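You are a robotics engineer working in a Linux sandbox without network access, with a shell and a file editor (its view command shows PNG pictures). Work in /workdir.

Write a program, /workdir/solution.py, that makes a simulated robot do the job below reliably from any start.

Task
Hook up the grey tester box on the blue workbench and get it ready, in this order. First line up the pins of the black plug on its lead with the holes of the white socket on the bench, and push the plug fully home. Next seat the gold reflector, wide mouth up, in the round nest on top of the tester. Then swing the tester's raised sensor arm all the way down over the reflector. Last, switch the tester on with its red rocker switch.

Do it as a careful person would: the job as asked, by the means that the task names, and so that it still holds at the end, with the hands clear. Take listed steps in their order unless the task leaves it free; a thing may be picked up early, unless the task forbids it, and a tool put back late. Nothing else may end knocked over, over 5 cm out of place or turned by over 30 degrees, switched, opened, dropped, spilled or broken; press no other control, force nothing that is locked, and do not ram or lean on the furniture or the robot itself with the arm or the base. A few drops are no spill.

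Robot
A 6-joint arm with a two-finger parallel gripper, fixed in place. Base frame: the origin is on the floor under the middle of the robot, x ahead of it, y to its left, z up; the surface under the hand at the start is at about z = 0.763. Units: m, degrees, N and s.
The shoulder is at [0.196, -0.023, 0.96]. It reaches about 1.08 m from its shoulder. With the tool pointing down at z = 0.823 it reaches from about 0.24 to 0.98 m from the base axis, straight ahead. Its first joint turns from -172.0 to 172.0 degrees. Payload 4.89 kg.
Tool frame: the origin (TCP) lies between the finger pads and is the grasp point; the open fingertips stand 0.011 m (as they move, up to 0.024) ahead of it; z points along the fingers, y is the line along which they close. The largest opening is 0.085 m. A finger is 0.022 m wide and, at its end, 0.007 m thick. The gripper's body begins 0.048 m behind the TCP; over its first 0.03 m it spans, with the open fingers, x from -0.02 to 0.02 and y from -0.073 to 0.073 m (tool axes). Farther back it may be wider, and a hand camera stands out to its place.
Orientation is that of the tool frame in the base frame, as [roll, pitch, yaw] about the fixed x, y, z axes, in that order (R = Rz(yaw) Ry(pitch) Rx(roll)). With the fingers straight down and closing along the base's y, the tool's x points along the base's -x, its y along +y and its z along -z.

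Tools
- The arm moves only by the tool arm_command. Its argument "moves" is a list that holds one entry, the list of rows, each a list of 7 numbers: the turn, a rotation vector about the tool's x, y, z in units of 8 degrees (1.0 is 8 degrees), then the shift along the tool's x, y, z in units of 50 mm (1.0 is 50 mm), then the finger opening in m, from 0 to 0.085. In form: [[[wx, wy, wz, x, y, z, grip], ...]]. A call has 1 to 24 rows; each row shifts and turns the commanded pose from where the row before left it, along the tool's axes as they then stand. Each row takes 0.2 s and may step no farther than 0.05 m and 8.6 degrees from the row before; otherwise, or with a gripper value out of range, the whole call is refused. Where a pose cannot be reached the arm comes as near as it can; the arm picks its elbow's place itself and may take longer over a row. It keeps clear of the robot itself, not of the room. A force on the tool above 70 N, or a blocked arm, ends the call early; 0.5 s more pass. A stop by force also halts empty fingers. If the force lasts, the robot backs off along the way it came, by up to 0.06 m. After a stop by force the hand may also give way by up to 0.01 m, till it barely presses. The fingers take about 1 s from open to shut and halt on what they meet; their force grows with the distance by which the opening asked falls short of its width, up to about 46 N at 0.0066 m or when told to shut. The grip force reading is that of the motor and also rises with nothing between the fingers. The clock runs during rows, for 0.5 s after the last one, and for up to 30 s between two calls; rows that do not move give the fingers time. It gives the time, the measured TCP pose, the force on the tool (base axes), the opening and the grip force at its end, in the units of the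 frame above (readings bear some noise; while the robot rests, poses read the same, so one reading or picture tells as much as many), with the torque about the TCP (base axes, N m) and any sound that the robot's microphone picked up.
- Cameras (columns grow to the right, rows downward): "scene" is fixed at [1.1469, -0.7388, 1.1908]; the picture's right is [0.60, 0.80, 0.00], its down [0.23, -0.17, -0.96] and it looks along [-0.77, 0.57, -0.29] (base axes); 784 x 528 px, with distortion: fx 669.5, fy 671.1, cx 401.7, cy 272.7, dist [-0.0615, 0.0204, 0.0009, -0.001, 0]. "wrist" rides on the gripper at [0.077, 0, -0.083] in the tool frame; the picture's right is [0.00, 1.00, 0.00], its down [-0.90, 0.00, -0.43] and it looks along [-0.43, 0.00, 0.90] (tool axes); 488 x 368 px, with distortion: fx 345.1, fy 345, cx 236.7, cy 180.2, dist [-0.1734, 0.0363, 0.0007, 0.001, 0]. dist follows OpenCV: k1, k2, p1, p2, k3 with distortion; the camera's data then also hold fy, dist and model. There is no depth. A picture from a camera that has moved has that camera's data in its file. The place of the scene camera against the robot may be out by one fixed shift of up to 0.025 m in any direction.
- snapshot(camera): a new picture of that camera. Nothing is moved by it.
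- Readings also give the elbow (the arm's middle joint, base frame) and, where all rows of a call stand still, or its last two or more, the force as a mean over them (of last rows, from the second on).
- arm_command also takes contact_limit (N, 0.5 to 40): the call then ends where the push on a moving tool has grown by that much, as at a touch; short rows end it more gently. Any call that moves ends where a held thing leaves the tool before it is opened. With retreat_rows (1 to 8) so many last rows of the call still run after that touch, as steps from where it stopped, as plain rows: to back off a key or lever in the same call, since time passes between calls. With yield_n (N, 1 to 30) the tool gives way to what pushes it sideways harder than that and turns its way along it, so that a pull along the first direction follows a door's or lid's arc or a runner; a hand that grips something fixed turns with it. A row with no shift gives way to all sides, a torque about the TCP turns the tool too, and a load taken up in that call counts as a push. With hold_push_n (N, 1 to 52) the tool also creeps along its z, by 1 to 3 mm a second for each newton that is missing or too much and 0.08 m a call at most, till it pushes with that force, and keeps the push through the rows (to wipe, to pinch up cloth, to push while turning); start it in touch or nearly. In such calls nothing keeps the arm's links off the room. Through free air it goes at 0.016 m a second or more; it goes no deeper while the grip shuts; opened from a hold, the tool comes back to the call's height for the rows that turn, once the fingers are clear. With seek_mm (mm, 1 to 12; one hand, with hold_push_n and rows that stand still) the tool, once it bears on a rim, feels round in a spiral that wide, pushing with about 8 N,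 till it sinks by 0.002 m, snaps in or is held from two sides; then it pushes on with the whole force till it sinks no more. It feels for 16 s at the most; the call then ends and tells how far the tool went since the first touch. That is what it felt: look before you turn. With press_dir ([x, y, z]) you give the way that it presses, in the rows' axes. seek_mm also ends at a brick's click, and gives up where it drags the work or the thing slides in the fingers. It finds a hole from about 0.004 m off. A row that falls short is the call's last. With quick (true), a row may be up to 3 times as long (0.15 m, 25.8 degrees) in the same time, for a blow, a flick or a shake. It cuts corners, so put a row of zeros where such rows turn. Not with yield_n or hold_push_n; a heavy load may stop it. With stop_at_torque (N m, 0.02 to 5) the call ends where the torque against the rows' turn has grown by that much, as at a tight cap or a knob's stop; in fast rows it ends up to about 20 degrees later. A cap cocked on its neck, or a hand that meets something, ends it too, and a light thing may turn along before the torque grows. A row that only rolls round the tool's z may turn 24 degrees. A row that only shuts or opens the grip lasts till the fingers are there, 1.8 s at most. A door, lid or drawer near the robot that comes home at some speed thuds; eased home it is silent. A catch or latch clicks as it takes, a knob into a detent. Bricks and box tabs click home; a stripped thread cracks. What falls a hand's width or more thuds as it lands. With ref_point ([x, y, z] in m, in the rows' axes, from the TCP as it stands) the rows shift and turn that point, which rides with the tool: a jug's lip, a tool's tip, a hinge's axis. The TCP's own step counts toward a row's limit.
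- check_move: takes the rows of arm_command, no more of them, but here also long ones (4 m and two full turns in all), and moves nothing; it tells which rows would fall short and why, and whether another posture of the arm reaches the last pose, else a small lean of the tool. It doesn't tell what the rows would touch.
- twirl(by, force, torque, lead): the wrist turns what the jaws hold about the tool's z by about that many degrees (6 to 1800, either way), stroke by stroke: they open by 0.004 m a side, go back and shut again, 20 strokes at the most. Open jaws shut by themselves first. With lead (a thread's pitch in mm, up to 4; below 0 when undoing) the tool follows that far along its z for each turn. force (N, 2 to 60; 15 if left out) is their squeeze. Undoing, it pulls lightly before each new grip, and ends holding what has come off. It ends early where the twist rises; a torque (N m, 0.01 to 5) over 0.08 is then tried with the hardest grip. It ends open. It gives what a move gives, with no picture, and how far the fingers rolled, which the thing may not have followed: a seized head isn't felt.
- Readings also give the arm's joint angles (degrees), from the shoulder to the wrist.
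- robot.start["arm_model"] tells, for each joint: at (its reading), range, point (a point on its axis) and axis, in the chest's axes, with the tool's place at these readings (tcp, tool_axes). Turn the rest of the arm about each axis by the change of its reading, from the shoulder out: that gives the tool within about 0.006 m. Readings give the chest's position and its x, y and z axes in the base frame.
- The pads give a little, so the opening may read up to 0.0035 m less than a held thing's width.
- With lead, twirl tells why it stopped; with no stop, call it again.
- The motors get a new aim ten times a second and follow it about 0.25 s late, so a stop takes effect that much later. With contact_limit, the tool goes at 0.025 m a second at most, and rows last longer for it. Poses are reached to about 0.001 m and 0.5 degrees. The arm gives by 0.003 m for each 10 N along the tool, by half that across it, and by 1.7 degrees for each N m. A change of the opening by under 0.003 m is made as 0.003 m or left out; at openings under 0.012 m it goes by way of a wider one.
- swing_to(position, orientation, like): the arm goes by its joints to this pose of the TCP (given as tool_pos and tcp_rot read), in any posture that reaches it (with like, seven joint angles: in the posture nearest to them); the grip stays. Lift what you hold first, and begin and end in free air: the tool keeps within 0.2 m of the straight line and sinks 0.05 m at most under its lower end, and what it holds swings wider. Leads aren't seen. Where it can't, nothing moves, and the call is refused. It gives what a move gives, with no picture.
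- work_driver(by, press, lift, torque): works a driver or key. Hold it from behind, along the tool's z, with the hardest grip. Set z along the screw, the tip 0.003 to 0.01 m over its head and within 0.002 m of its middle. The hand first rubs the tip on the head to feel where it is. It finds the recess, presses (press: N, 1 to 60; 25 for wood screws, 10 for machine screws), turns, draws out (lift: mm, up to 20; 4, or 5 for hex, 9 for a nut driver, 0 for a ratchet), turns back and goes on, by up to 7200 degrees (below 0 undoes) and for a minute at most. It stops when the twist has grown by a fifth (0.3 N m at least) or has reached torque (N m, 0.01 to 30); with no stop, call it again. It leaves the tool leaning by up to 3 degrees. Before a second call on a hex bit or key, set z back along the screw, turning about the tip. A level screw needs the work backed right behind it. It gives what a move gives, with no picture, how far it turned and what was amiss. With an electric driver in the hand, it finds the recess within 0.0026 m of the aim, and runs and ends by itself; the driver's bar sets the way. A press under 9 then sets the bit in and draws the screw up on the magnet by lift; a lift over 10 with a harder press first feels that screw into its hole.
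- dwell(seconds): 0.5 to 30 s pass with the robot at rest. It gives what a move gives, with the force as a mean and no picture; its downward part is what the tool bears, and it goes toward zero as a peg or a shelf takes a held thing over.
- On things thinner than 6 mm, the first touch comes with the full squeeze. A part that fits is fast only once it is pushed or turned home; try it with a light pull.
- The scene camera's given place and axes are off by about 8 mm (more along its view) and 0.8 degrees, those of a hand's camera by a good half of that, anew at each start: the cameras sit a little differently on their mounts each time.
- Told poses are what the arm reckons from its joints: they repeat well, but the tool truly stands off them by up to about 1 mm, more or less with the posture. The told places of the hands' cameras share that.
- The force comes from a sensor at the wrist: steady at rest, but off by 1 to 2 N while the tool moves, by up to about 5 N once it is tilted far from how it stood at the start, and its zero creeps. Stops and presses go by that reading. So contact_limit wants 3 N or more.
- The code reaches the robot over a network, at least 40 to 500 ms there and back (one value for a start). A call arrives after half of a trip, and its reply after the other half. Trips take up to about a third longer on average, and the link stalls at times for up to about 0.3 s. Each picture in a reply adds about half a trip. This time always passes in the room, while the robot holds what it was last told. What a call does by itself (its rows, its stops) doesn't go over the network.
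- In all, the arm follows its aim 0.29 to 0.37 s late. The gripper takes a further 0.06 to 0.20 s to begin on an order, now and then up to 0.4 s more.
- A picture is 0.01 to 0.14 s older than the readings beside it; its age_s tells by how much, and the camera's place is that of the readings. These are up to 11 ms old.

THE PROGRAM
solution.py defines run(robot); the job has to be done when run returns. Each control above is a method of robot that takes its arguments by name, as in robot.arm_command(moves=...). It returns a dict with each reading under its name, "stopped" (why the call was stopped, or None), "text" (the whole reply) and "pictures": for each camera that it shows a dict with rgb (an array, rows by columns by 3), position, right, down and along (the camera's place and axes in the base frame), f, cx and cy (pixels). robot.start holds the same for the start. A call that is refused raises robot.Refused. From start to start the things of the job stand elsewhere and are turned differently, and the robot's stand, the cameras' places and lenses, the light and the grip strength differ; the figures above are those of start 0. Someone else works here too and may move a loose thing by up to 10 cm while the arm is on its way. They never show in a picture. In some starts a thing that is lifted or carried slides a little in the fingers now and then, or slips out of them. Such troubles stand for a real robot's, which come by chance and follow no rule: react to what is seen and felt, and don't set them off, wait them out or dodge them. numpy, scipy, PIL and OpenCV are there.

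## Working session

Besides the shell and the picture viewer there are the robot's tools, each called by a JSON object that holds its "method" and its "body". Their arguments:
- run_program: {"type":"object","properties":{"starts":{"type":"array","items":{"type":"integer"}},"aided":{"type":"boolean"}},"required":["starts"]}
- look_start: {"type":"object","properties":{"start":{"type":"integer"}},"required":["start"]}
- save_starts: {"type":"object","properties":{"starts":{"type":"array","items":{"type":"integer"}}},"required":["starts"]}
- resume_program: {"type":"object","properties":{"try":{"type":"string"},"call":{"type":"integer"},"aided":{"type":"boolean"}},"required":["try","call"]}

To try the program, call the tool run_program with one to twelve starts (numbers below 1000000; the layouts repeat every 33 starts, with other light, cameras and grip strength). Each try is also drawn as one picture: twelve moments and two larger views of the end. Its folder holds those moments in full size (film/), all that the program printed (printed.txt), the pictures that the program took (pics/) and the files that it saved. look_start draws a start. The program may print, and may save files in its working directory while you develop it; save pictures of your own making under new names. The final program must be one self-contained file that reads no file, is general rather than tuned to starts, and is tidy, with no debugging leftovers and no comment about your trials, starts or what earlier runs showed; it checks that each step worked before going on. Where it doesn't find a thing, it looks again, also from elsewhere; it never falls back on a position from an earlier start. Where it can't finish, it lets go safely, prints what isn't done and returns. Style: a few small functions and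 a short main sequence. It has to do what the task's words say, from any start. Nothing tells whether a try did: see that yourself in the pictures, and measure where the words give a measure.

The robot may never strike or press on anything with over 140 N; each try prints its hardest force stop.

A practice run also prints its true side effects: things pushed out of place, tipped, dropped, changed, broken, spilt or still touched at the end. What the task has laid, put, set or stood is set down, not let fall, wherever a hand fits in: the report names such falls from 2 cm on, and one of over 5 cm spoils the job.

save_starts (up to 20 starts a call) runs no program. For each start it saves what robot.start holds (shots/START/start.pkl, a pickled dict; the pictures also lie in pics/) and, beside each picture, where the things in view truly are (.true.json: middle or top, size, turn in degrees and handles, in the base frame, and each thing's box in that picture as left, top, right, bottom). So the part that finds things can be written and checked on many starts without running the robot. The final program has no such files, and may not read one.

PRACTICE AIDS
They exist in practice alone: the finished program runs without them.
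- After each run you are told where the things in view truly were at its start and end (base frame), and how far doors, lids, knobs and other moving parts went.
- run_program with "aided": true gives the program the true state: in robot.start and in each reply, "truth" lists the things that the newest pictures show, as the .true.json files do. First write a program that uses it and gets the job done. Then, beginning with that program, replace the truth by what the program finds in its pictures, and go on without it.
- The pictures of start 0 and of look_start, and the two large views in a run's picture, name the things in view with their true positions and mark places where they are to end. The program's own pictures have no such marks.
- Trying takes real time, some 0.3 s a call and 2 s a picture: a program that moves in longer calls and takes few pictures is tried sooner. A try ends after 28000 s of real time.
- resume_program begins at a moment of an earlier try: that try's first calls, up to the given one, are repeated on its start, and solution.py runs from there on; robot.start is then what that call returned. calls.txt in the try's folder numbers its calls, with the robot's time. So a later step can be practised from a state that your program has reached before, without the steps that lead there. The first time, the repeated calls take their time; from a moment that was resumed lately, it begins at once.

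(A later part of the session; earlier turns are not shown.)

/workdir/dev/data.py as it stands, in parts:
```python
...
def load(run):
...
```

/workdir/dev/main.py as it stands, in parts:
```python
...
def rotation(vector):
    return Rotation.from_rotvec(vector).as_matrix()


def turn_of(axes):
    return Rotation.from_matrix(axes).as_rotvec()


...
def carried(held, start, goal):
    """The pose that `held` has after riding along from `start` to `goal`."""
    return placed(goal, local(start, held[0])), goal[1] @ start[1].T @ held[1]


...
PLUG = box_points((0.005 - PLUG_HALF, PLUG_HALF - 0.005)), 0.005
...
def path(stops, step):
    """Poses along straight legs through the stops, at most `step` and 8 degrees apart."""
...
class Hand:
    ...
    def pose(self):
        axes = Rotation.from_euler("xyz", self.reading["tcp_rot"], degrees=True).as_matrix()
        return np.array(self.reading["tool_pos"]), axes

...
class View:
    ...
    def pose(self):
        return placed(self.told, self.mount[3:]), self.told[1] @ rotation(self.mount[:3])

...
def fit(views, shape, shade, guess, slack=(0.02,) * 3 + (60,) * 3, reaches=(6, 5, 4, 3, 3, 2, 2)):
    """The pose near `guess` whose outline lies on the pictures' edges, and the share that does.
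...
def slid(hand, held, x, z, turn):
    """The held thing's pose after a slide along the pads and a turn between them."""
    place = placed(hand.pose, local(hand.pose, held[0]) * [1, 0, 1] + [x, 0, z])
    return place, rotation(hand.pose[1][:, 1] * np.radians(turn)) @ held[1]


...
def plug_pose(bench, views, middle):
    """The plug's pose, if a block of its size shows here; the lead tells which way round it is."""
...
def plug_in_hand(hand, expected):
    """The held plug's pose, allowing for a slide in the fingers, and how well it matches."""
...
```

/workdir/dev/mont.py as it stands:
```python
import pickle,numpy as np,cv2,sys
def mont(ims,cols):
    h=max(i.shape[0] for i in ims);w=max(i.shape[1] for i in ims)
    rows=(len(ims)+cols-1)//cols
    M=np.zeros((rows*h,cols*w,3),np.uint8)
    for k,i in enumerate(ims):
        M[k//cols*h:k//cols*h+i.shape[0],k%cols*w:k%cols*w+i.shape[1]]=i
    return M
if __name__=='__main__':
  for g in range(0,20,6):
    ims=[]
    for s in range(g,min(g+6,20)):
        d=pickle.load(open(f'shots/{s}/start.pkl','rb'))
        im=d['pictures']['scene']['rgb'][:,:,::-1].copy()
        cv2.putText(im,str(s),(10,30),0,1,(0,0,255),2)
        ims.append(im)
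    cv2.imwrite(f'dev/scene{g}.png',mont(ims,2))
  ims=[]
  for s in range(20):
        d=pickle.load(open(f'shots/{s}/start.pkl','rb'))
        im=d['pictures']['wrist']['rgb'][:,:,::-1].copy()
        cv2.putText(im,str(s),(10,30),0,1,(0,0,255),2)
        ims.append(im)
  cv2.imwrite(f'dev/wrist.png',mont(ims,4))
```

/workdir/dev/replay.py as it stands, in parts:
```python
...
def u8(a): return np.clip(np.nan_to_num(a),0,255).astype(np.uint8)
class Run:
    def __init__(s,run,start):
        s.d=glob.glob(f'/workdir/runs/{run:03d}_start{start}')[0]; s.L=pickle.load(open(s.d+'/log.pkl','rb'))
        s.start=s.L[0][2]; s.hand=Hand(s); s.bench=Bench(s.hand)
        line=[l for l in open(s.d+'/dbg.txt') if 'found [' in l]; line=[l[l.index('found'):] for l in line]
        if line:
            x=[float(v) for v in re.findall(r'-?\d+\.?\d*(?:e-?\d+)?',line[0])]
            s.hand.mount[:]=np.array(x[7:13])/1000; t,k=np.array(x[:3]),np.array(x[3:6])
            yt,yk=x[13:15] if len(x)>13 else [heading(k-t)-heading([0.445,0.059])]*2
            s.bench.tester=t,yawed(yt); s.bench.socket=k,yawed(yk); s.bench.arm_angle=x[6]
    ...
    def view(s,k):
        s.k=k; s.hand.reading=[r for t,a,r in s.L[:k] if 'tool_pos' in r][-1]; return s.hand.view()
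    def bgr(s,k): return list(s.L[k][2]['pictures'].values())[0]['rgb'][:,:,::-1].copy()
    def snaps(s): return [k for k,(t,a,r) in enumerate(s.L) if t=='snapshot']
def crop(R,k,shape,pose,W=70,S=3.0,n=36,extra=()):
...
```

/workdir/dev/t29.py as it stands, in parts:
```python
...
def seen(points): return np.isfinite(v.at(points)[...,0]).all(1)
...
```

View /workdir/dev/m0.png

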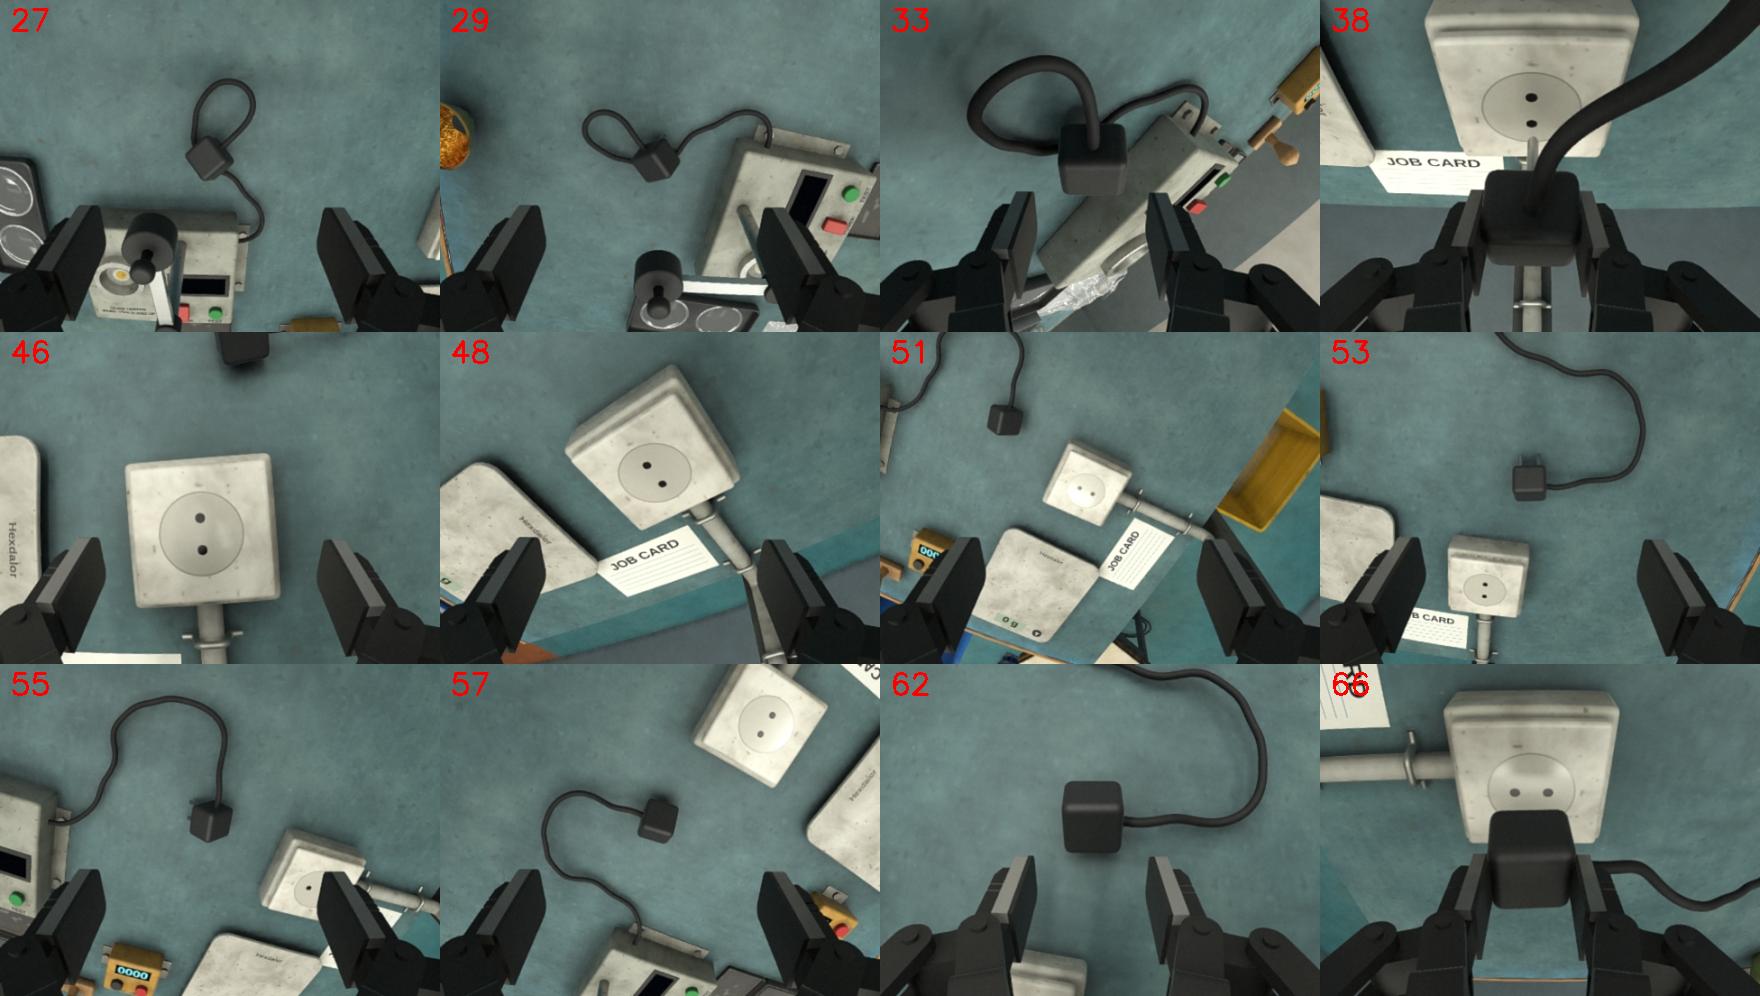

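```bash
cd /workdir/dev; for s in 60 56; do cat ../runs/031_start$s/dbg.txt; done; cat > t37.py <<'E'
from replay import *
ims=[]
for s in (27,60,56,62):
    R=Run(31,s)
    L=open(R.d+'/dbg.txt').read().splitlines()
    for i,l in enumerate(L):
        if 'pick True' in l:
            k=int(L[i+1].split()[0])
            ks=[j for j in R.snaps() if j<=k][-2:]
            for j in ks:
                im=R.bgr(j); cv2.putText(im,f'{s} {j}',(5,25),0,0.8,(0,0,255),2); ims.append(u8(255*(im/255.)**0.7))
cv2.imwrite('m0.png',mont(ims[:16],4))
E
python t37.py
```

```text
 22 measure_tester True
 26 sensor_arm_angle 120.0000
 34 measure_socket True
 34 find_socket found [ 0.5576 -0.505   0.8029] [ 0.8274 -0.1459  0.8002] 120.0 [2.02 0.88 1.72 0.4  4.27 2.33] 45.44 45.40
 43 best_fit [ 0.7492 -0.1704  0.7914] yaw -30.8 tilt 2.8 0.8548
 43 plug_pose [ 0.7492 -0.1703  0.7914] yaw 149.2 tilt 2.8
 44 grip own side 90 lean 0 [-0. -0. 27.]
 49 pick True width 0.0357
 51 best_fit [ 0.8229 -0.1427  0.8692] yaw 44.9 tilt 63.2 0.6069
 52   #52 rm can: row 5 (row 5: joint 3 at its end (1 is at the shoulder); short by 0.003 m and 3.0 degrees)
 55   #55 rm can: row 1 (row 1: joint 3 at its end (1 is at the shoulder); short by 0.005 m and 0.0 degrees)
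 60 best_fit [ 0.8263 -0.1438  0.8277] yaw 45.9 tilt 3.2 0.1669
 60 plug_gap None
 60 press_plug_home False
 69 best_fit [ 0.797  -0.1566  0.8282] yaw 87.5 tilt 51.3 0.8811
 69 plug_pose [ 0.797  -0.1566  0.8282] yaw 87.5 tilt 51.3
 92 grip own side -0 lean 0 [ 4. -3. 13.]
 97 pick True width 0.0363
 99 best_fit [ 0.8312 -0.1426  0.8563] yaw 45.4 tilt 22.1 0.9438
109 best_fit [ 0.8274 -0.1458  0.815 ] yaw 45.8 tilt 0.2 0.8912
109 plug_gap -0.0001
119 best_fit [ 0.8273 -0.1458  0.815 ] yaw 45.8 tilt 0.4 0.9072
119 plug_gap -0.0002
119 press_plug_home True
119 Stopped: test ends here. Not done: stop, swing sensor arm, switch on
  8 measure_tester True
 12 sensor_arm_angle 120.0000
 20 measure_socket True
 20 find_socket found [ 0.5105 -0.5264  0.8054] [ 0.8133 -0.1942  0.8027] 120.0 [ 2.28 -6.46 -1.31  0.14  3.92 -2.49] 40.15 40.09
 29 best_fit [ 0.7446 -0.4191  0.7943] yaw 32.6 tilt 0.9 0.9230
 29 plug_pose [ 0.7446 -0.4191  0.7943] yaw -147.4 tilt 0.9
 30 grip forced side -90 lean 15 [ 0. -0. 27.]
 35 pick True width 0.0348
 38 best_fit [ 0.8133 -0.195   0.8614] yaw 40.8 tilt 40.5 0.7508
 50 best_fit [ 0.8136 -0.1937  0.8303] yaw 39.3 tilt 1.1 0.1765
 50 plug_gap None
 50 press_plug_home False
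 59 best_fit [ 0.7921 -0.1935  0.8356] yaw -10.2 tilt 26.3 0.8554
 59 plug_pose [ 0.7921 -0.1935  0.8356] yaw -10.2 tilt 26.3
 60 grip own side 180 lean 0 [-0.  0.  9.]
 65 pick True width 0.0360
 67 best_fit [ 0.8128 -0.194   0.8603] yaw 40.4 tilt 0.3 0.9057
 77 best_fit [ 0.8133 -0.1943  0.8174] yaw 40.4 tilt 0.4 0.9095
 77 plug_gap -0.0003
 87 best_fit [ 0.8134 -0.1943  0.8167] yaw 40.3 tilt 0.3 0.9106
 87 plug_gap -0.0011
 87 press_plug_home True
 87 Stopped: test ends here. Not done: stop, swing sensor arm, switch on
```

View /workdir/dev/m0.png

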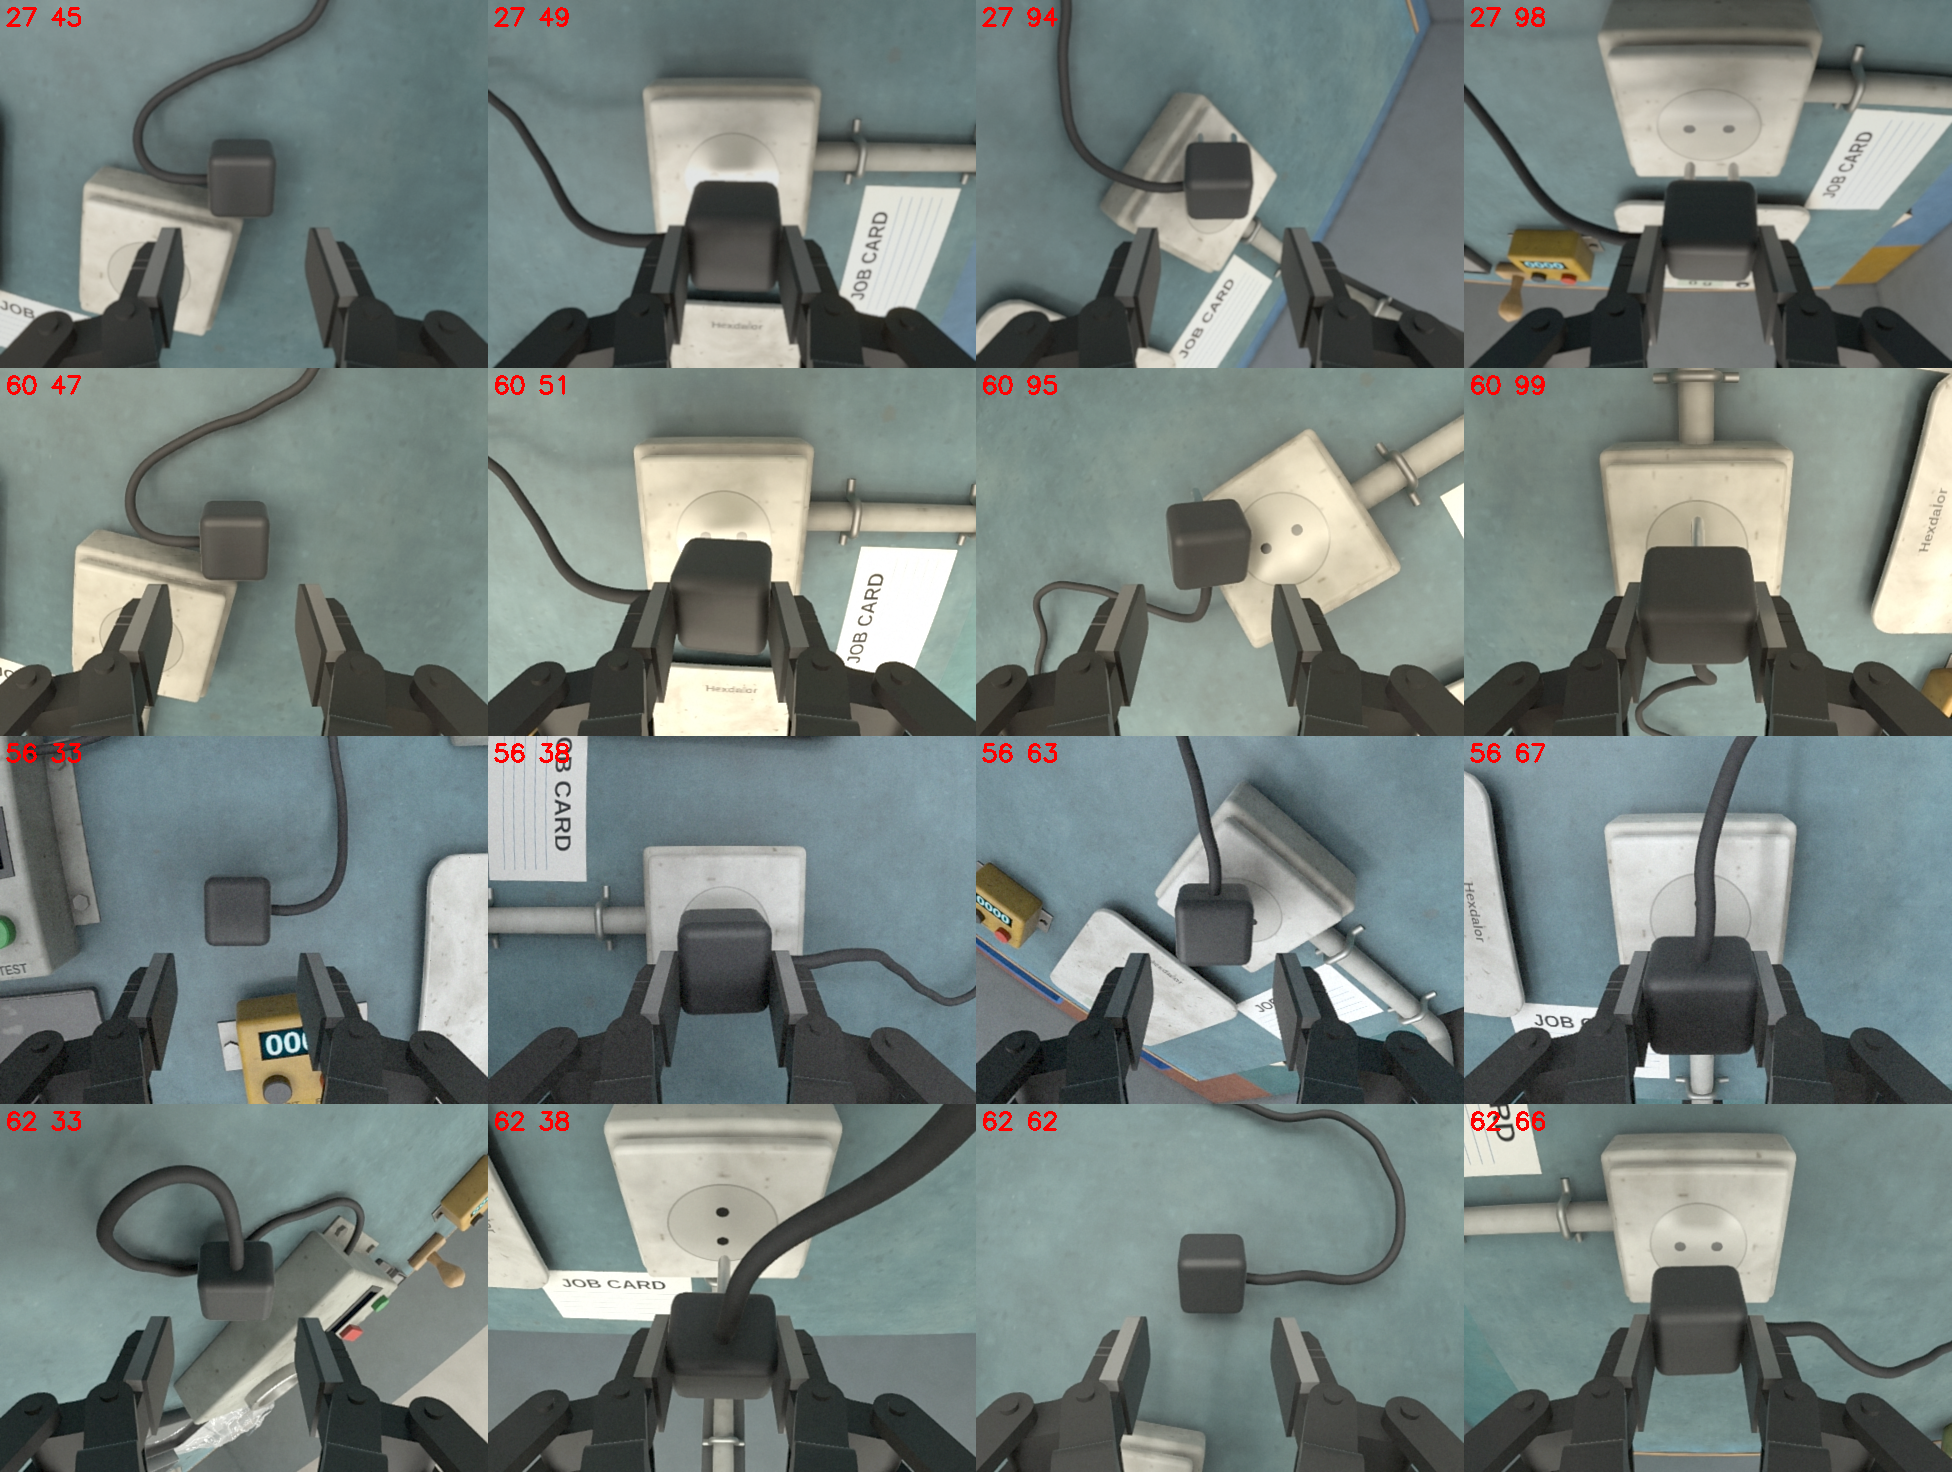

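```bash
cd /workdir/dev; cat > t38.py <<'E'
from replay import *
import os
np.set_printoptions(precision=1,suppress=True,linewidth=200)
def cases(runs):
    out=[]
    for d in sorted(glob.glob('/workdir/runs/0*_start*')):
        run,start=int(os.path.basename(d)[:3]),int(d.split('start')[1])
        if run not in runs or not os.path.exists(d+'/log.pkl'): continue
        L=open(d+'/dbg.txt').read().splitlines()
        last=None
        for i,l in enumerate(L):
            if 'reflector' in l: break
            if 'plug_pose [' in l: last=l
            if 'pick True' in l and last and i+1<len(L) and 'best_fit' in L[i+1]:
                kp=int(l.split()[0]); k=int(L[i+1].split()[0])
                if k-kp<=4: out.append((run,start,int(last.split()[0]),np.array(re.search(r'\[(.*?)\]',last)[1].split(),float),kp,k))
    return out
def setup(c):
    run,start,k0,mid,kp,k=c
    R=Run(run,start); b=R.bench; h=R.hand
    views=[R.view(j) for j in R.snaps() if j<=k0][-3:]
    plug=plug_pose(b,views,mid)
    h.reading=R.L[kp][2]; st=h.pose
    sq=rotation(np.cross(plug[1] @ np.round(st[1][:, 1] @ plug[1]), st[1][:, 1]))
    R.view(k)
    return R,carried((plug[0],sq@plug[1]),st,h.pose),k
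def rel(h,e,p): return np.r_[(p[0]-e[0])@h.pose[1]*1000, np.degrees(turn_of(p[1]@e[1].T))@h.pose[1]]
if __name__=='__main__':
    ims=[]
    for c in cases([31]):
        R,e,k=setup(c); h=R.hand
        p,s=plug_in_hand(h,e)
        v=h.view()
        q,s2=fit([v],PLUG,not_plug,slid(h,e,0,0,0),slack=(0.004,)*3+(8,)*3,reaches=(14,10,8,6,4,3,3,3))
        print(c[:2],k,'w %.4f'%h.width,'old',rel(h,e,p),'%.2f'%s,'free',rel(h,e,q),'%.2f'%s2)
        ims.append(u8(255*(crop(R,k,PLUG,p,W=90,S=2.5,n=60,extra=[q])/255.)**0.7))
    cv2.imwrite('m0.png',mont(ims,4))
E
python t38.py
```

```text
(31, 27) 49 w 0.0348 old [  3.5   0.6  -6.8  -0.1 -79.8   0.3] 0.69 free [ 0.7  1.1  1.3 -3.4 -2.5  0. ] 0.68
(31, 27) 98 w 0.0344 old [ 0.3  1.4  2.2 -0.7  0.8 -0.2] 0.83 free [ 0.4  1.4  2.  -2.4  0.5 -0.1] 0.91
(31, 35) 41 w 0.0360 old [ 0.4  1.   0.5 -0.1 -3.9  0.4] 0.93 free [ 0.   1.   0.8 -0.9 -0.6 -0. ] 0.93
(31, 38) 49 w 0.0361 old [ 0.1 -0.5 -0.1  0.1 -1.4 -0.3] 0.96 free [ 0.1 -0.5 -0.1  0.1 -0.9 -0.3] 0.96
(31, 56) 38 w 0.0348 old [ 1.7  0.1 -2.9  0.3 40.9 -0.7] 0.76 free [ 1.9 -0.6 -0.3  4.6  3.4  0.9] 0.99
(31, 56) 67 w 0.0360 old [-0.3  0.4 -0.5  0.1 -0.3 -0.4] 0.91 free [-0.2  0.5 -0.5  0.7 -0.6 -0. ] 0.91
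(31, 57) 37 w 0.0360 old [ 0.2  0.1 -0.4 -0.1  0.  -0.3] 0.96 free [ 0.2  0.1 -0.4 -0.3 -0.1 -0.4] 0.97
(31, 60) 51 w 0.0357 old [  4.7   1.5  -8.7  -0.5 -12.8   1.1] 0.67 free [ 1.3  1.6 -0.3 -7.1  0.6  0.4] 0.70
(31, 60) 99 w 0.0360 old [ 1.8  4.  -1.9  0.   6.1  0.1] 0.95 free [ 1.7  4.  -1.8  0.3  5.6  0.5] 0.95
(31, 62) 38 w 0.0364 old [  0.1  -0.5  -0.2   0.2 -79.8   1. ] 0.77 free [ 0.4 -0.4 -0.6 -0.6  1.4  1.1] 0.76
(31, 62) 66 w 0.0343 old [ 2.6 -0.3  0.6  0.4 -1.  -0.8] 0.82 free [ 2.7 -0.4  0.4  3.5 -0.2  0.2] 1.00
```

View /workdir/dev/m0.png

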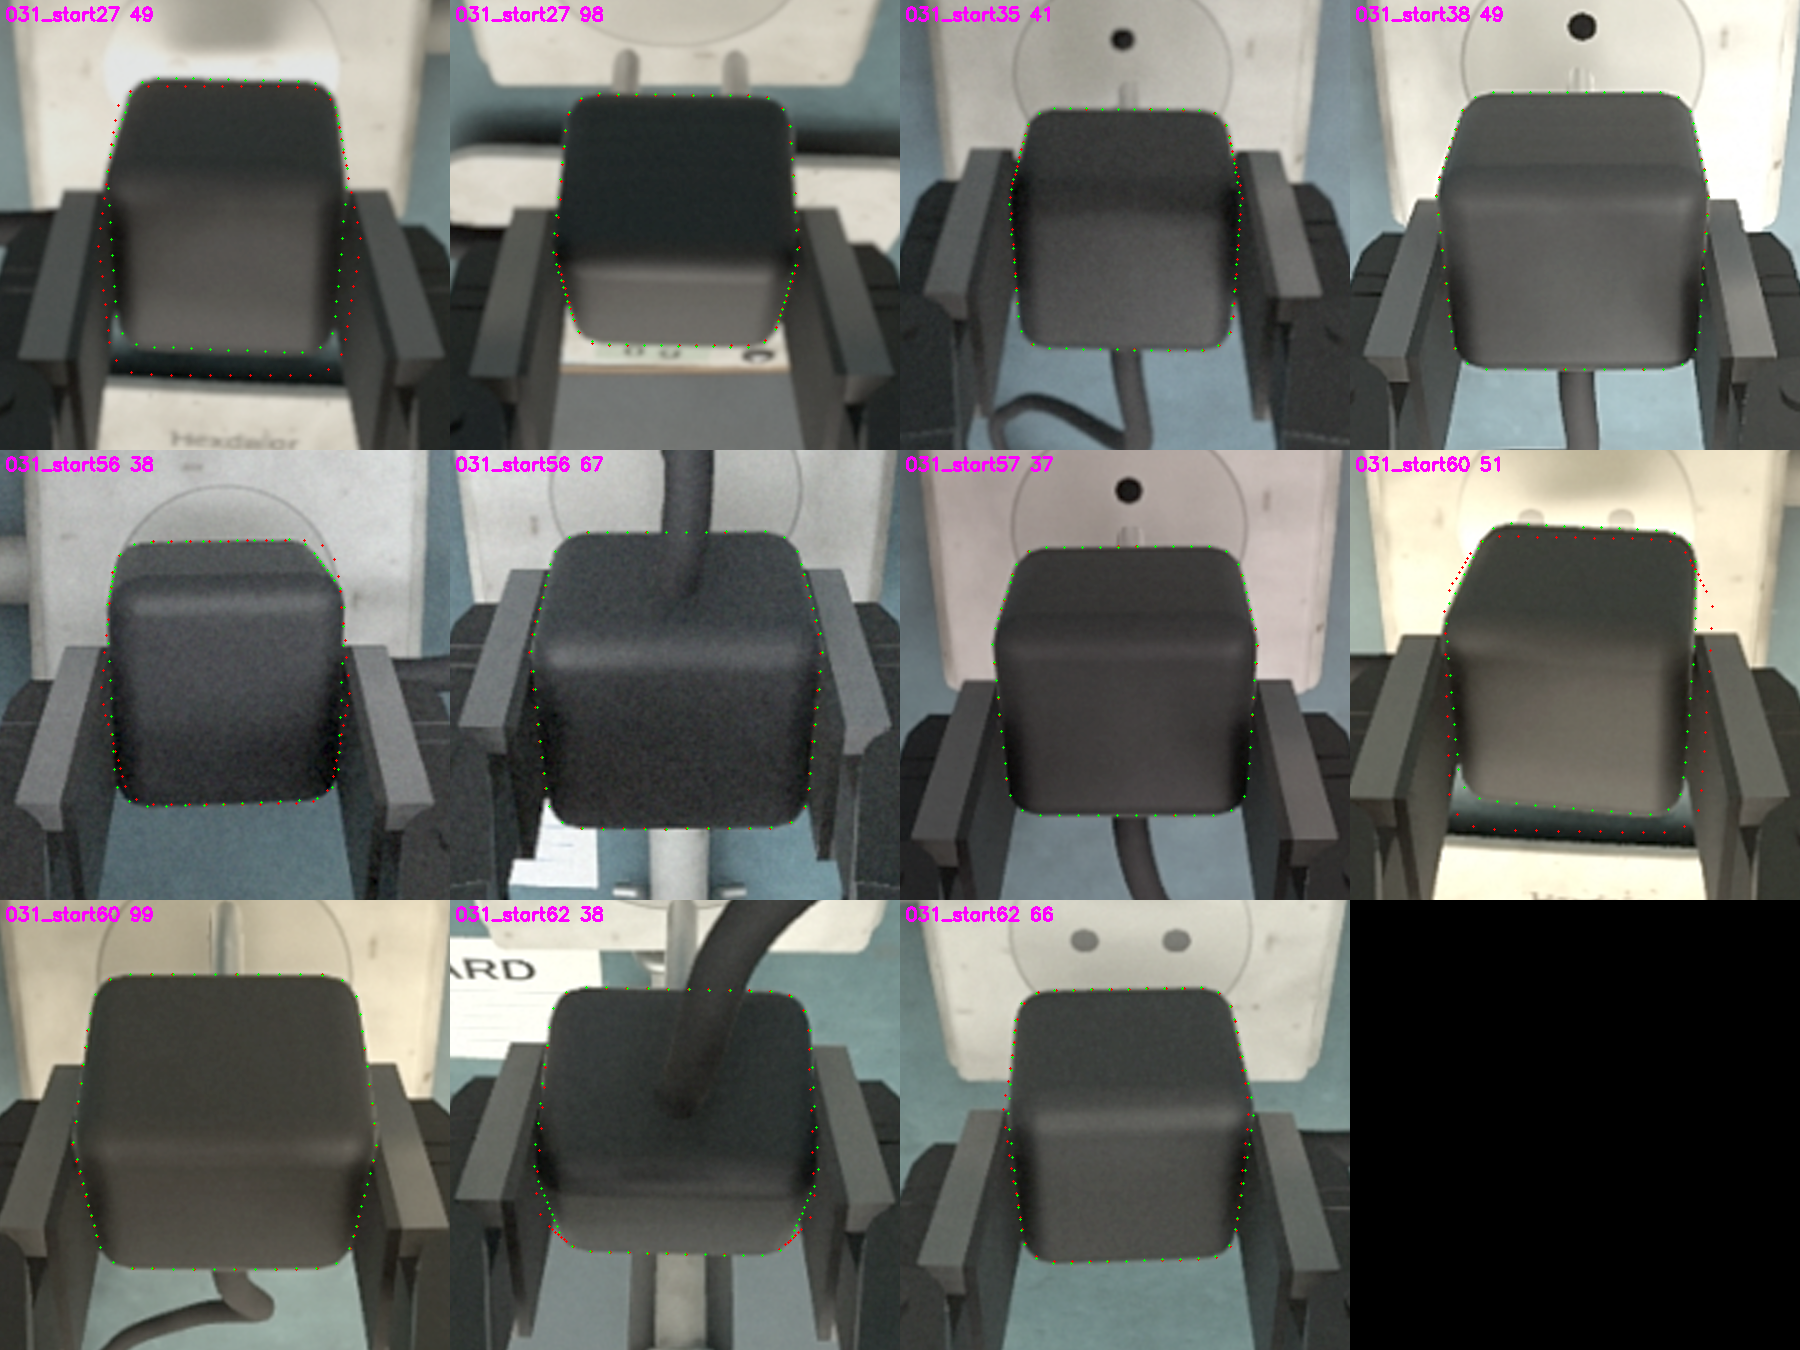

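```bash
cd /workdir/dev; nproc; cat > t39.py <<'E'
from t38 import *
from multiprocessing import Pool
def new(hand,expected,sl=(0.006,)*3+(8,)*3):
    view=hand.view()
    fits=[fit([view],PLUG,not_plug,slid(hand, expected, *x),sl,(14, 10, 8, 6, 4, 3, 3, 3)) for x in itertools.product((0, -0.007, 0.007), (0, 0.007, 0.014), (0, -15, 15, -30, 30))]
    return fits
def job(c):
    try: R,e,k=setup(c)
    except Exception as x: return None
    h=R.hand
    p,s=plug_in_hand(h,e)
    F=new(h,e)
    return c[:2],k,h.width,rel(h,e,p),s,[(rel(h,e,q),t) for q,t in F],e,F,p
if __name__=='__main__':
    C=cases(range(9,40)); print(len(C))
    with Pool(4) as P: out=[r for r in P.imap(job,C) if r]
    pickle.dump(out,open('/tmp/inhand.pkl','wb'))
E
time OMP_NUM_THREADS=1 python t39.py; cat > t40.py <<'E'
import pickle,numpy as np
np.set_printoptions(precision=1,suppress=True,linewidth=200)
for c,k,w,r,s,F,*_ in pickle.load(open('/tmp/inhand.pkl','rb')):
    q,t=max(F,key=lambda f:f[1]-8e-3*np.linalg.norm(f[0][:3])-0.003*np.linalg.norm(f[0][3:]))
    q2,t2=max(F,key=lambda f:f[1])
    flag='*' if np.abs(q-r).max()>2.5 else ' '
    if flag=='*' or np.abs(q).max()>3 or t<0.8: print(flag,c,k,'old',r,'%.2f'%s,'new',q,'%.2f'%t,'| top %.2f'%t2, q2 if np.abs(q2-q).max()>3 else '')
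E
python t40.py
```

```text
2
28
* (24, 84) 49 old [-0.7  0.2 -0.1  0.1 -3.5 -0.7] 0.83 new [-1.   0.3  0.1  0.2 -0.6 -1. ] 0.84 | top 0.84 
  (26, 101) 43 old [-1.3  0.1  3.2  0.1  1.6 -0.5] 0.93 new [-1.1  0.1  3.   0.2  0.8 -0.7] 0.93 | top 0.93 
* (29, 35) 64 old [ 1.1 -0.  -0.5  0.1 -5.9 -0.3] 0.93 new [ 0.2 -0.1  0.1 -0.3  0.1 -0.6] 0.93 | top 0.93 
* (29, 56) 58 old [ 0.2 -0.3 -0.7 -0.2 -5.6  0.7] 0.89 new [-0.5 -0.3 -0.3 -0.7  0.1  0.6] 0.90 | top 0.90 
* (29, 62) 80 old [ 1.3  1.  -0.5 -0.1 -5.1  0.6] 0.90 new [ 0.7  1.  -0.   0.4 -0.5  1.2] 0.90 | top 0.90 
* (31, 27) 49 old [  3.5   0.6  -6.8  -0.1 -79.8   0.3] 0.69 new [  2.4   0.5  -5.   -1.6 -11.1   3.6] 0.78 | top 0.78 
* (31, 35) 41 old [ 0.4  1.   0.5 -0.1 -3.9  0.4] 0.93 new [-0.   1.   0.9 -0.9 -0.6 -0. ] 0.93 | top 0.93 
* (31, 56) 38 old [ 1.7  0.1 -2.9  0.3 40.9 -0.7] 0.76 new [ 1.6 -0.6  0.2  4.6  3.5  0.9] 0.99 | top 0.99 
* (31, 60) 51 old [  4.7   1.5  -8.7  -0.5 -12.8   1.1] 0.67 new [ 1.   1.6 -0.1 -7.5  2.4  0. ] 0.70 | top 0.72 [ 0.7  1.6 -0.2 -9.9  9.  -1.7]
  (31, 60) 99 old [ 1.8  4.  -1.9  0.   6.1  0.1] 0.95 new [ 1.6  4.  -1.6  0.2  5.8  0.4] 0.95 | top 0.95 
* (31, 62) 38 old [  0.1  -0.5  -0.2   0.2 -79.8   1. ] 0.77 new [ 0.3 -0.4 -0.5 -0.5  1.3  1.1] 0.76 | top 0.76 
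* (31, 62) 66 old [ 2.6 -0.3  0.6  0.4 -1.  -0.8] 0.82 new [ 2.4 -0.4  1.   3.5 -0.6  0.1] 0.99 | top 1.00 
real	0m13.328s
user	0m25.322s
sys	0m0.563s
```

```bash
cd /workdir/dev; for r in 011 013 016 019 021 022; do d=$(ls -d ../runs/${r}_* | head -1); echo $d; head -12 $d/dbg.txt | cut -c1-170; done; grep -h "in hand\|in_hand" ../runs/0*/dbg.txt | grep -i plug | cut -c1-120 | head -100
```

```text
../runs/011_start17
 26 found [ 0.62   -0.442   0.7975] [ 0.8666 -0.0664  0.7945] 120.0 [ 3.43 -2.53  0.75 -7.04  5.1  -8.12] 49.22 49.18
 35 plug [ 0.7479 -0.1731  0.7866] 68.6 0.5 0.9 6.39
 35 grip 19 -19 0.9 (0, 0, 0.009, 0)
 38 recheck [-0.4 -0.3 -0.5] 0.91
 40 width 0.0359
 42 in hand [-0.5  0.8 10. ] [0.5 1.2 0.4] 0.92
 44 touch [-1.  -0.8 -6.3]
 45 pushed [ -1.1  -0.7 -19.8] snap
 52 gap [ 0.6  0.  -0.1] 0.89 1.2
 62 reflector [ 0.5357 -0.1802  0.799 ] 1.2 0.9
 62 off [143.2 234.8 -45.5]
 62 grip 0.1 (330, 0)
../runs/013_start43
 24 found [ 0.5141 -0.5529  0.8134] [ 0.8065 -0.2118  0.8106] 120.0 [-3.01 -2.66  0.53  3.46  4.73 13.07] 41.63 41.45
 33 plug [ 0.5807 -0.3168  0.8008] -170.0 32.7 0.78 3.83
 33 grip 148 -148 1.6 (0, 0, 0.016, 0)
 36 recheck [0.5 0.1 0.2] 0.82
 38 width 0.0361
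 39   #39 INJECTED: a held thing left the tool at row 7 of 24, width 0.0000
 50 plug [ 0.6174 -0.2961  0.8015] 161.7 8.5 0.8 4.51
 50 grip 120 -120 0.9 (0, 0, 0.009, 0)
 53 recheck [ 0.3  0.2 -0.1] 0.85
 55 width 0.0361
 57 in hand [-0.4  0.1  8.5] [0.1 2.6 0.9] 0.86
 59 touch [-0.2 -0.  -1.1]
../runs/016_start49
 20 found [ 0.6341 -0.3983  0.8124] [ 0.8674 -0.0148  0.8095] 120.0 [ 1.45  1.73 -2.9   0.12 -2.4  -7.45] 50.87 50.83
 29 plug [ 0.7167 -0.1208  0.801 ] -81.7 3.0 0.89 4.68
 30 choice 0 [np.float64(1.4)] 0 61
 33 recheck [0.4 0.1 0.1] 0.95
 35 width 0.036
 36   #36 INJECTED: a held thing left the tool at row 11 of 22, width 0.0000
 47 plug [ 0.7568 -0.1217  0.8014] -91.2 0.4 0.91 4.79
 48 choice 0 [np.float64(1.4)] 0 61
 51 recheck [ 0.5  0.2 -0.3] 0.97
 53 width 0.036
 55 in hand [-0.   0.2  9.6] [ 0.2 -0.6 -1. ] 0.89
 57 touch [ 0.8  0.1 -6.3]
../runs/019_start50
  0 found [ 0.6188 -0.4409  0.7973] [ 0.866  -0.0662  0.7944] 119.5 [-2.93 -3.25  0.57 -2.29  1.87 -7.  ] 48.76 48.75
 10 reflector [ 0.6615 -0.1625  0.7516] 179.5 0.7
 11 choice 0 [np.float64(25.3)] 65 7
 14 recheck [-0.4 -0.1 -0. ] 0.75
 16 width 0.07
 17   #17 stopped in row 8: the held thing left the tool; the commanded pose is now the measured one
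 28 reflector [ 0.6623 -0.1673  0.7514] 179.1 0.67
 29 choice 0 [np.float64(26.3)] 65 7
 32 recheck [-0.5 -0.2 -0.3] 0.68
 34 width 0.0712
 37   #37 rm can: row 1 (row 1: joint 3 at its end (1 is at the shoulder); short by 0.008 m and 0.0 degrees)
 46 reflector [ 0.6432 -0.146   0.7901] 59.2 0.77
../runs/021_start66
 20 found [ 0.5443 -0.4873  0.8091] [ 0.8053 -0.1218  0.8058] 120.0 [ 1.24 -1.11 -7.25  4.05 -0.22  0.38] 46.63 46.67
 29 plug [ 0.7026 -0.1801  0.7968] 170.8 13.0 0.87 6.6
 30 choice 0 [np.float64(0.9)] 0 -114
 33 recheck [-1.1 -0.2  1.7] 0.54
 35 width 0.0361
 36   #36 INJECTED: a held thing left the tool at row 12 of 23, width 0.0000
 47 plug [ 0.6764 -0.1655  0.7972] -173.1 9.9 0.72 6.7
 48 choice 0 [np.float64(0.9)] 0 -114
 51 recheck [ 0.3  0.2 -0.7] 0.65
 53 width 0.0361
 55 in hand [-0.   0.2 13.4] [-0.3 -2.2  0.2] 0.92
 57 touch [ 0.1  0.1 -6.3]
../runs/022_start73
 16 calibrated [np.float64(0.09)]
 28 calibrated [np.float64(0.08), np.float64(0.02)]
 28 found [ 0.5718 -0.4964  0.8057] [ 0.8347 -0.1323  0.8027] 119.5 [ 0.77 12.61 -0.54 -1.66  0.05  4.71] 46.36 46.3
 37 plug [ 0.5971 -0.2697  0.7931] -81.6 16.9 0.81 5.65
 37 # MOVED [18.  14.3 -4.3] 19
 38 choice 0 [np.float64(4.8)] 0 65
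 41 recheck [ 0.2 -0.2 -0.2] 0.82
 43 width 0.0
 54 plug [ 0.5985 -0.2576  0.7932] -63.1 16.3 0.78 5.65
 55 choice 0 [np.float64(3.0)] 0 65
 58 recheck [-0.   0.  -0.3] 0.84
 60 width 0.0361
```

```bash
cd /workdir/dev; python - <<'E'
s=open('t38.py').read()
s=s.replace("if 'plug_pose [' in l: last=l","if 'plug_pose [' in l or ' plug [' in l: last=l")
s=s.replace("if 'pick True' in l and last and i+1<len(L) and 'best_fit' in L[i+1]:","if ('pick True' in l or ' width ' in l) and last and i+1<len(L) and ('best_fit' in L[i+1] or 'in hand' in L[i+1]):")
open('t38.py','w').write(s)
E
sed -i 's/Pool(4)/Pool(2)/' t39.py; time OMP_NUM_THREADS=1 python t39.py; python t40.py
```

```text
83
  (9, 15) 36 old [-0.2 -0.3 10.6 -0.3 18.8  0.8] 0.90 new [ 0.2 -0.3 10.  -2.  19.2 -0. ] 0.94 | top 0.94 
  (9, 16) 44 old [-0.2 -0.1  5.8 -0.2 -7.1  0.9] 0.91 new [-0.2 -0.2  5.8 -0.3 -5.9  1.1] 0.92 | top 0.92 
* (11, 19) 36 old [ 0.8  0.6 -0.3 -0.1 -4.9  0.5] 0.90 new [ 0.3  0.5 -0.  -0.8  0.2  0.3] 0.90 | top 0.90 
* (11, 8) 36 old [ 2.5 -1.2 -0.6  0.2 -9.5 -0.7] 0.92 new [ 1.  -1.1  0.6  0.3 -0.1 -0.9] 0.92 | top 0.93 [ 2.2 -1.2 -0.3  0.2 -9.  -0.9]
* (12, 37) 37 old [ 0.1 -0.4  0.3 -0.3 -4.1  1. ] 0.88 new [-0.4 -0.4  0.7 -1.  -0.2  0.6] 0.91 | top 0.91 
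* (12, 38) 42 old [ 1.7 -0.3 -2.3  0.2 -4.1 -0.4] 0.95 new [-0.1 -0.4 -0.4  0.1  0.7 -0.6] 0.95 | top 0.95 [ 1.2 -0.3 -1.8  0.1 -2.5 -0.5]
  (12, 40) 36 old [  1.7  -1.2   3.8  -0.1 -13.6   0.6] 0.89 new [  1.5  -1.2   4.   -0.3 -13.3   0.8] 0.90 | top 0.90 
  (13, 48) 59 old [-2.   0.6  3.2 -0.   4.1  0.1] 0.95 new [-1.9  0.5  3.2 -0.7  2.6 -0.3] 0.95 | top 0.95 
* (16, 70) 58 old [  2.1   0.9   0.8  -0.  -10.7   0.2] 0.90 new [ 0.6  0.9  1.8  0.4 -1.1  0.6] 0.90 | top 0.90 
  (21, 66) 55 old [-0.2 -0.5  4.7 -0.   1.2 -0.1] 0.92 new [ 0.  -0.6  4.4 -1.4  1.9 -1.1] 0.93 | top 0.93 
  (21, 68) 57 old [-4.5 -0.5  6.1  0.  -3.8 -0.2] 0.93 new [-4.5 -0.5  6.1  0.2 -2.5 -0.1] 0.93 | top 0.93 
* (21, 71) 55 old [ 0.8  1.2 -0.1  0.1 -6.6 -0.3] 0.93 new [ 0.5  1.2 -0.   0.3 -2.2 -0.2] 0.94 | top 0.94 [ 0.8  1.2  0.1  0.3 -7.6 -0.2]
* (21, 72) 56 old [ 0.1  0.3 -0.1  0.1  5.8 -0. ] 0.91 new [ 0.2  0.4  0.3  0.8 -0.3  0.5] 0.93 | top 0.93 
* (22, 76) 44 old [-0.5 -5.   2.6  0.  -4.4 -0.1] 0.88 new [-1.  -4.9  2.9  0.2 -0.4  0.1] 0.86 | top 0.88 [-0.5 -5.1  2.8 -0.5 -5.9 -0.4]
* (22, 77) 45 old [ 0.3  0.8 -0.2  0.1  2.9 -0.5] 0.81 new [ 0.   0.7  0.2 -0.1  0.  -1. ] 0.80 | top 0.80 
* (22, 78) 53 old [-0.9 -0.4  0.2  0.   5.4 -0.2] 0.92 new [-0.7 -0.3  0.3  0.2  2.2 -0.4] 0.91 | top 0.92 [-0.9 -0.4  0.2  0.   6.7 -0.5]
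* (22, 79) 41 old [-1.6  7.5 24.8 -0.3 24.1 -1.7] 0.47 new [10.2  3.5  9.5 14.   1.3 -5.3] 0.53 | top 0.60 [-3.6  6.6 31.  11.8 -2.  -5.5]
* (22, 79) 72 old [-0.6 -0.5  0.3 -0.1  3.8  0.4] 0.91 new [-0.4 -0.6  0.4 -0.5  0.1  0.3] 0.91 | top 0.91 
* (23, 82) 38 old [ 0.3 -0.4 -0.6 -0.4 -4.7  1.4] 0.90 new [-0.3 -0.5 -0.1 -1.4 -0.8  1.2] 0.92 | top 0.92 
* (24, 84) 49 old [-0.7  0.2 -0.1  0.1 -3.5 -0.7] 0.83 new [-1.   0.3  0.1  0.2 -0.6 -1. ] 0.84 | top 0.84 
  (26, 101) 43 old [-1.3  0.1  3.2  0.1  1.6 -0.5] 0.93 new [-1.1  0.1  3.   0.2  0.8 -0.7] 0.93 | top 0.93 
* (29, 35) 64 old [ 1.1 -0.  -0.5  0.1 -5.9 -0.3] 0.93 new [ 0.2 -0.1  0.1 -0.3  0.1 -0.6] 0.93 | top 0.93 
* (29, 56) 58 old [ 0.2 -0.3 -0.7 -0.2 -5.6  0.7] 0.89 new [-0.5 -0.3 -0.3 -0.7  0.1  0.6] 0.90 | top 0.90 
* (29, 62) 80 old [ 1.3  1.  -0.5 -0.1 -5.1  0.6] 0.90 new [ 0.7  1.  -0.   0.4 -0.5  1.2] 0.90 | top 0.90 
* (31, 27) 49 old [  3.5   0.6  -6.8  -0.1 -79.8   0.3] 0.69 new [  2.4   0.5  -5.   -1.6 -11.1   3.6] 0.78 | top 0.78 
* (31, 35) 41 old [ 0.4  1.   0.5 -0.1 -3.9  0.4] 0.93 new [-0.   1.   0.9 -0.9 -0.6 -0. ] 0.93 | top 0.93 
* (31, 56) 38 old [ 1.7  0.1 -2.9  0.3 40.9 -0.7] 0.76 new [ 1.6 -0.6  0.2  4.6  3.5  0.9] 0.99 | top 0.99 
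* (31, 60) 51 old [  4.7   1.5  -8.7  -0.5 -12.8   1.1] 0.67 new [ 1.   1.6 -0.1 -7.5  2.4  0. ] 0.70 | top 0.72 [ 0.7  1.6 -0.2 -9.9  9.  -1.7]
  (31, 60) 99 old [ 1.8  4.  -1.9  0.   6.1  0.1] 0.95 new [ 1.6  4.  -1.6  0.2  5.8  0.4] 0.95 | top 0.95 
* (31, 62) 38 old [  0.1  -0.5  -0.2   0.2 -79.8   1. ] 0.77 new [ 0.3 -0.4 -0.5 -0.5  1.3  1.1] 0.76 | top 0.76 
* (31, 62) 66 old [ 2.6 -0.3  0.6  0.4 -1.  -0.8] 0.82 new [ 2.4 -0.4  1.   3.5 -0.6  0.1] 0.99 | top 1.00 
real	0m37.438s
user	1m11.337s
sys	0m1.831s
```

```bash
cd /workdir/dev; cat > t41.py <<'E'
import pickle,numpy as np
np.set_printoptions(precision=1,suppress=True,linewidth=200)
D=pickle.load(open('/tmp/inhand.pkl','rb'))
for c,k,w,r,s,F,*_ in D:
    if (c,k) in [((31,27),49),((9,15),36),((12,40),36),((21,68),57),((31,60),51),((9,16),44)]:
        print(c,k); seen=[]
        for q,t in sorted(F,key=lambda f:-(f[1]-8e-3*np.linalg.norm(f[0][:3])-0.003*np.linalg.norm(f[0][3:]))):
            if all(np.abs(q-z).max()>2.5 for z in seen):
                seen.append(q); print('   ',q,'%.2f'%t)
            if len(seen)>5: break
E
python t41.py
```

```text
(9, 15) 36
    [ 0.2 -0.3 10.  -2.  19.2 -0. ] 0.94
    [ 1.1 -0.1 10.9 -2.8 -9.5  0.1] 0.73
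    [ 0.5 -0.1 11.6 -2.3 -6.8  0.4] 0.72
    [  0.5  -1.   17.4   4.4 -25.9   2.1] 0.73
    [-1.  -0.7 12.8 -2.6  6.8 -0.1] 0.60
    [  5.5   1.2  -3.    0.5 -10.9 -10.9] 0.41
(9, 16) 44
    [-0.2 -0.2  5.8 -0.3 -5.9  1.1] 0.92
    [-1.  -0.2  6.6 -0.4 -2.9  1.1] 0.91
    [ 0.3 -0.1  5.3  0.1 -8.6  1.3] 0.91
    [-1.5 -0.2  6.6 -0.7  6.7  0.7] 0.88
    [-1.9 -0.2  6.8 -0.8 10.6  0.6] 0.84
    [ -3.3  -0.3   4.1  -0.1 -46.    1.2] 0.70
(12, 40) 36
    [  1.5  -1.2   4.   -0.3 -13.3   0.8] 0.90
    [-0.2 -1.2  5.5 -0.5 -3.7  0.6] 0.85
    [-0.9 -1.3  6.1 -0.6 -0.1  0.4] 0.84
    [-1.2 -1.2  6.  -0.7  6.6  0.4] 0.83
    [-1.1 -1.1  5.6 -0.4  9.9  0.8] 0.79
    [-0.  -0.6  3.8 -0.1 16.   1.1] 0.76
(21, 68) 57
    [-4.5 -0.5  6.1  0.2 -2.5 -0.1] 0.93
    [ -3.8  -0.5   5.7   0.4 -10.   -0.1] 0.93
    [ -2.4  -0.5   4.3  -0.  -14.2  -0.2] 0.91
    [ -1.6  -0.5   3.5  -0.  -17.5  -0.3] 0.88
    [-5.  -0.6  6.  -0.4  6.8 -0.8] 0.88
    [-4.4 -0.7  5.1 -0.7  9.9 -1.2] 0.86
(31, 27) 49
    [  2.4   0.5  -5.   -1.6 -11.1   3.6] 0.78
    [ 0.4  1.1  1.1 -3.8  3.1 -0.6] 0.72
    [ 0.2  1.1  1.8 -3.7  0.1 -0.4] 0.71
    [ 0.6  1.1  0.4 -4.2  6.6 -0.9] 0.71
    [ 0.3  0.5 -5.3 -3.8  3.9  0.3] 0.60
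    [  2.2   1.5   4.3  -5.6 -23.5   0.3] 0.62
(31, 60) 51
    [ 1.   1.6 -0.1 -7.5  2.4  0. ] 0.70
    [ 0.7  1.6 -0.2 -9.9  9.  -1.7] 0.72
    [ 1.3  1.7 -0.  -6.4 -1.6  0.7] 0.68
    [  2.1   2.3   4.5  -7.2 -22.1   2. ] 0.63
    [ 1.7  1.2 -7.7 -5.6  0.8 -1. ] 0.60
    [  2.3   1.7   4.5  -2.6 -22.7   2. ] 0.62
```

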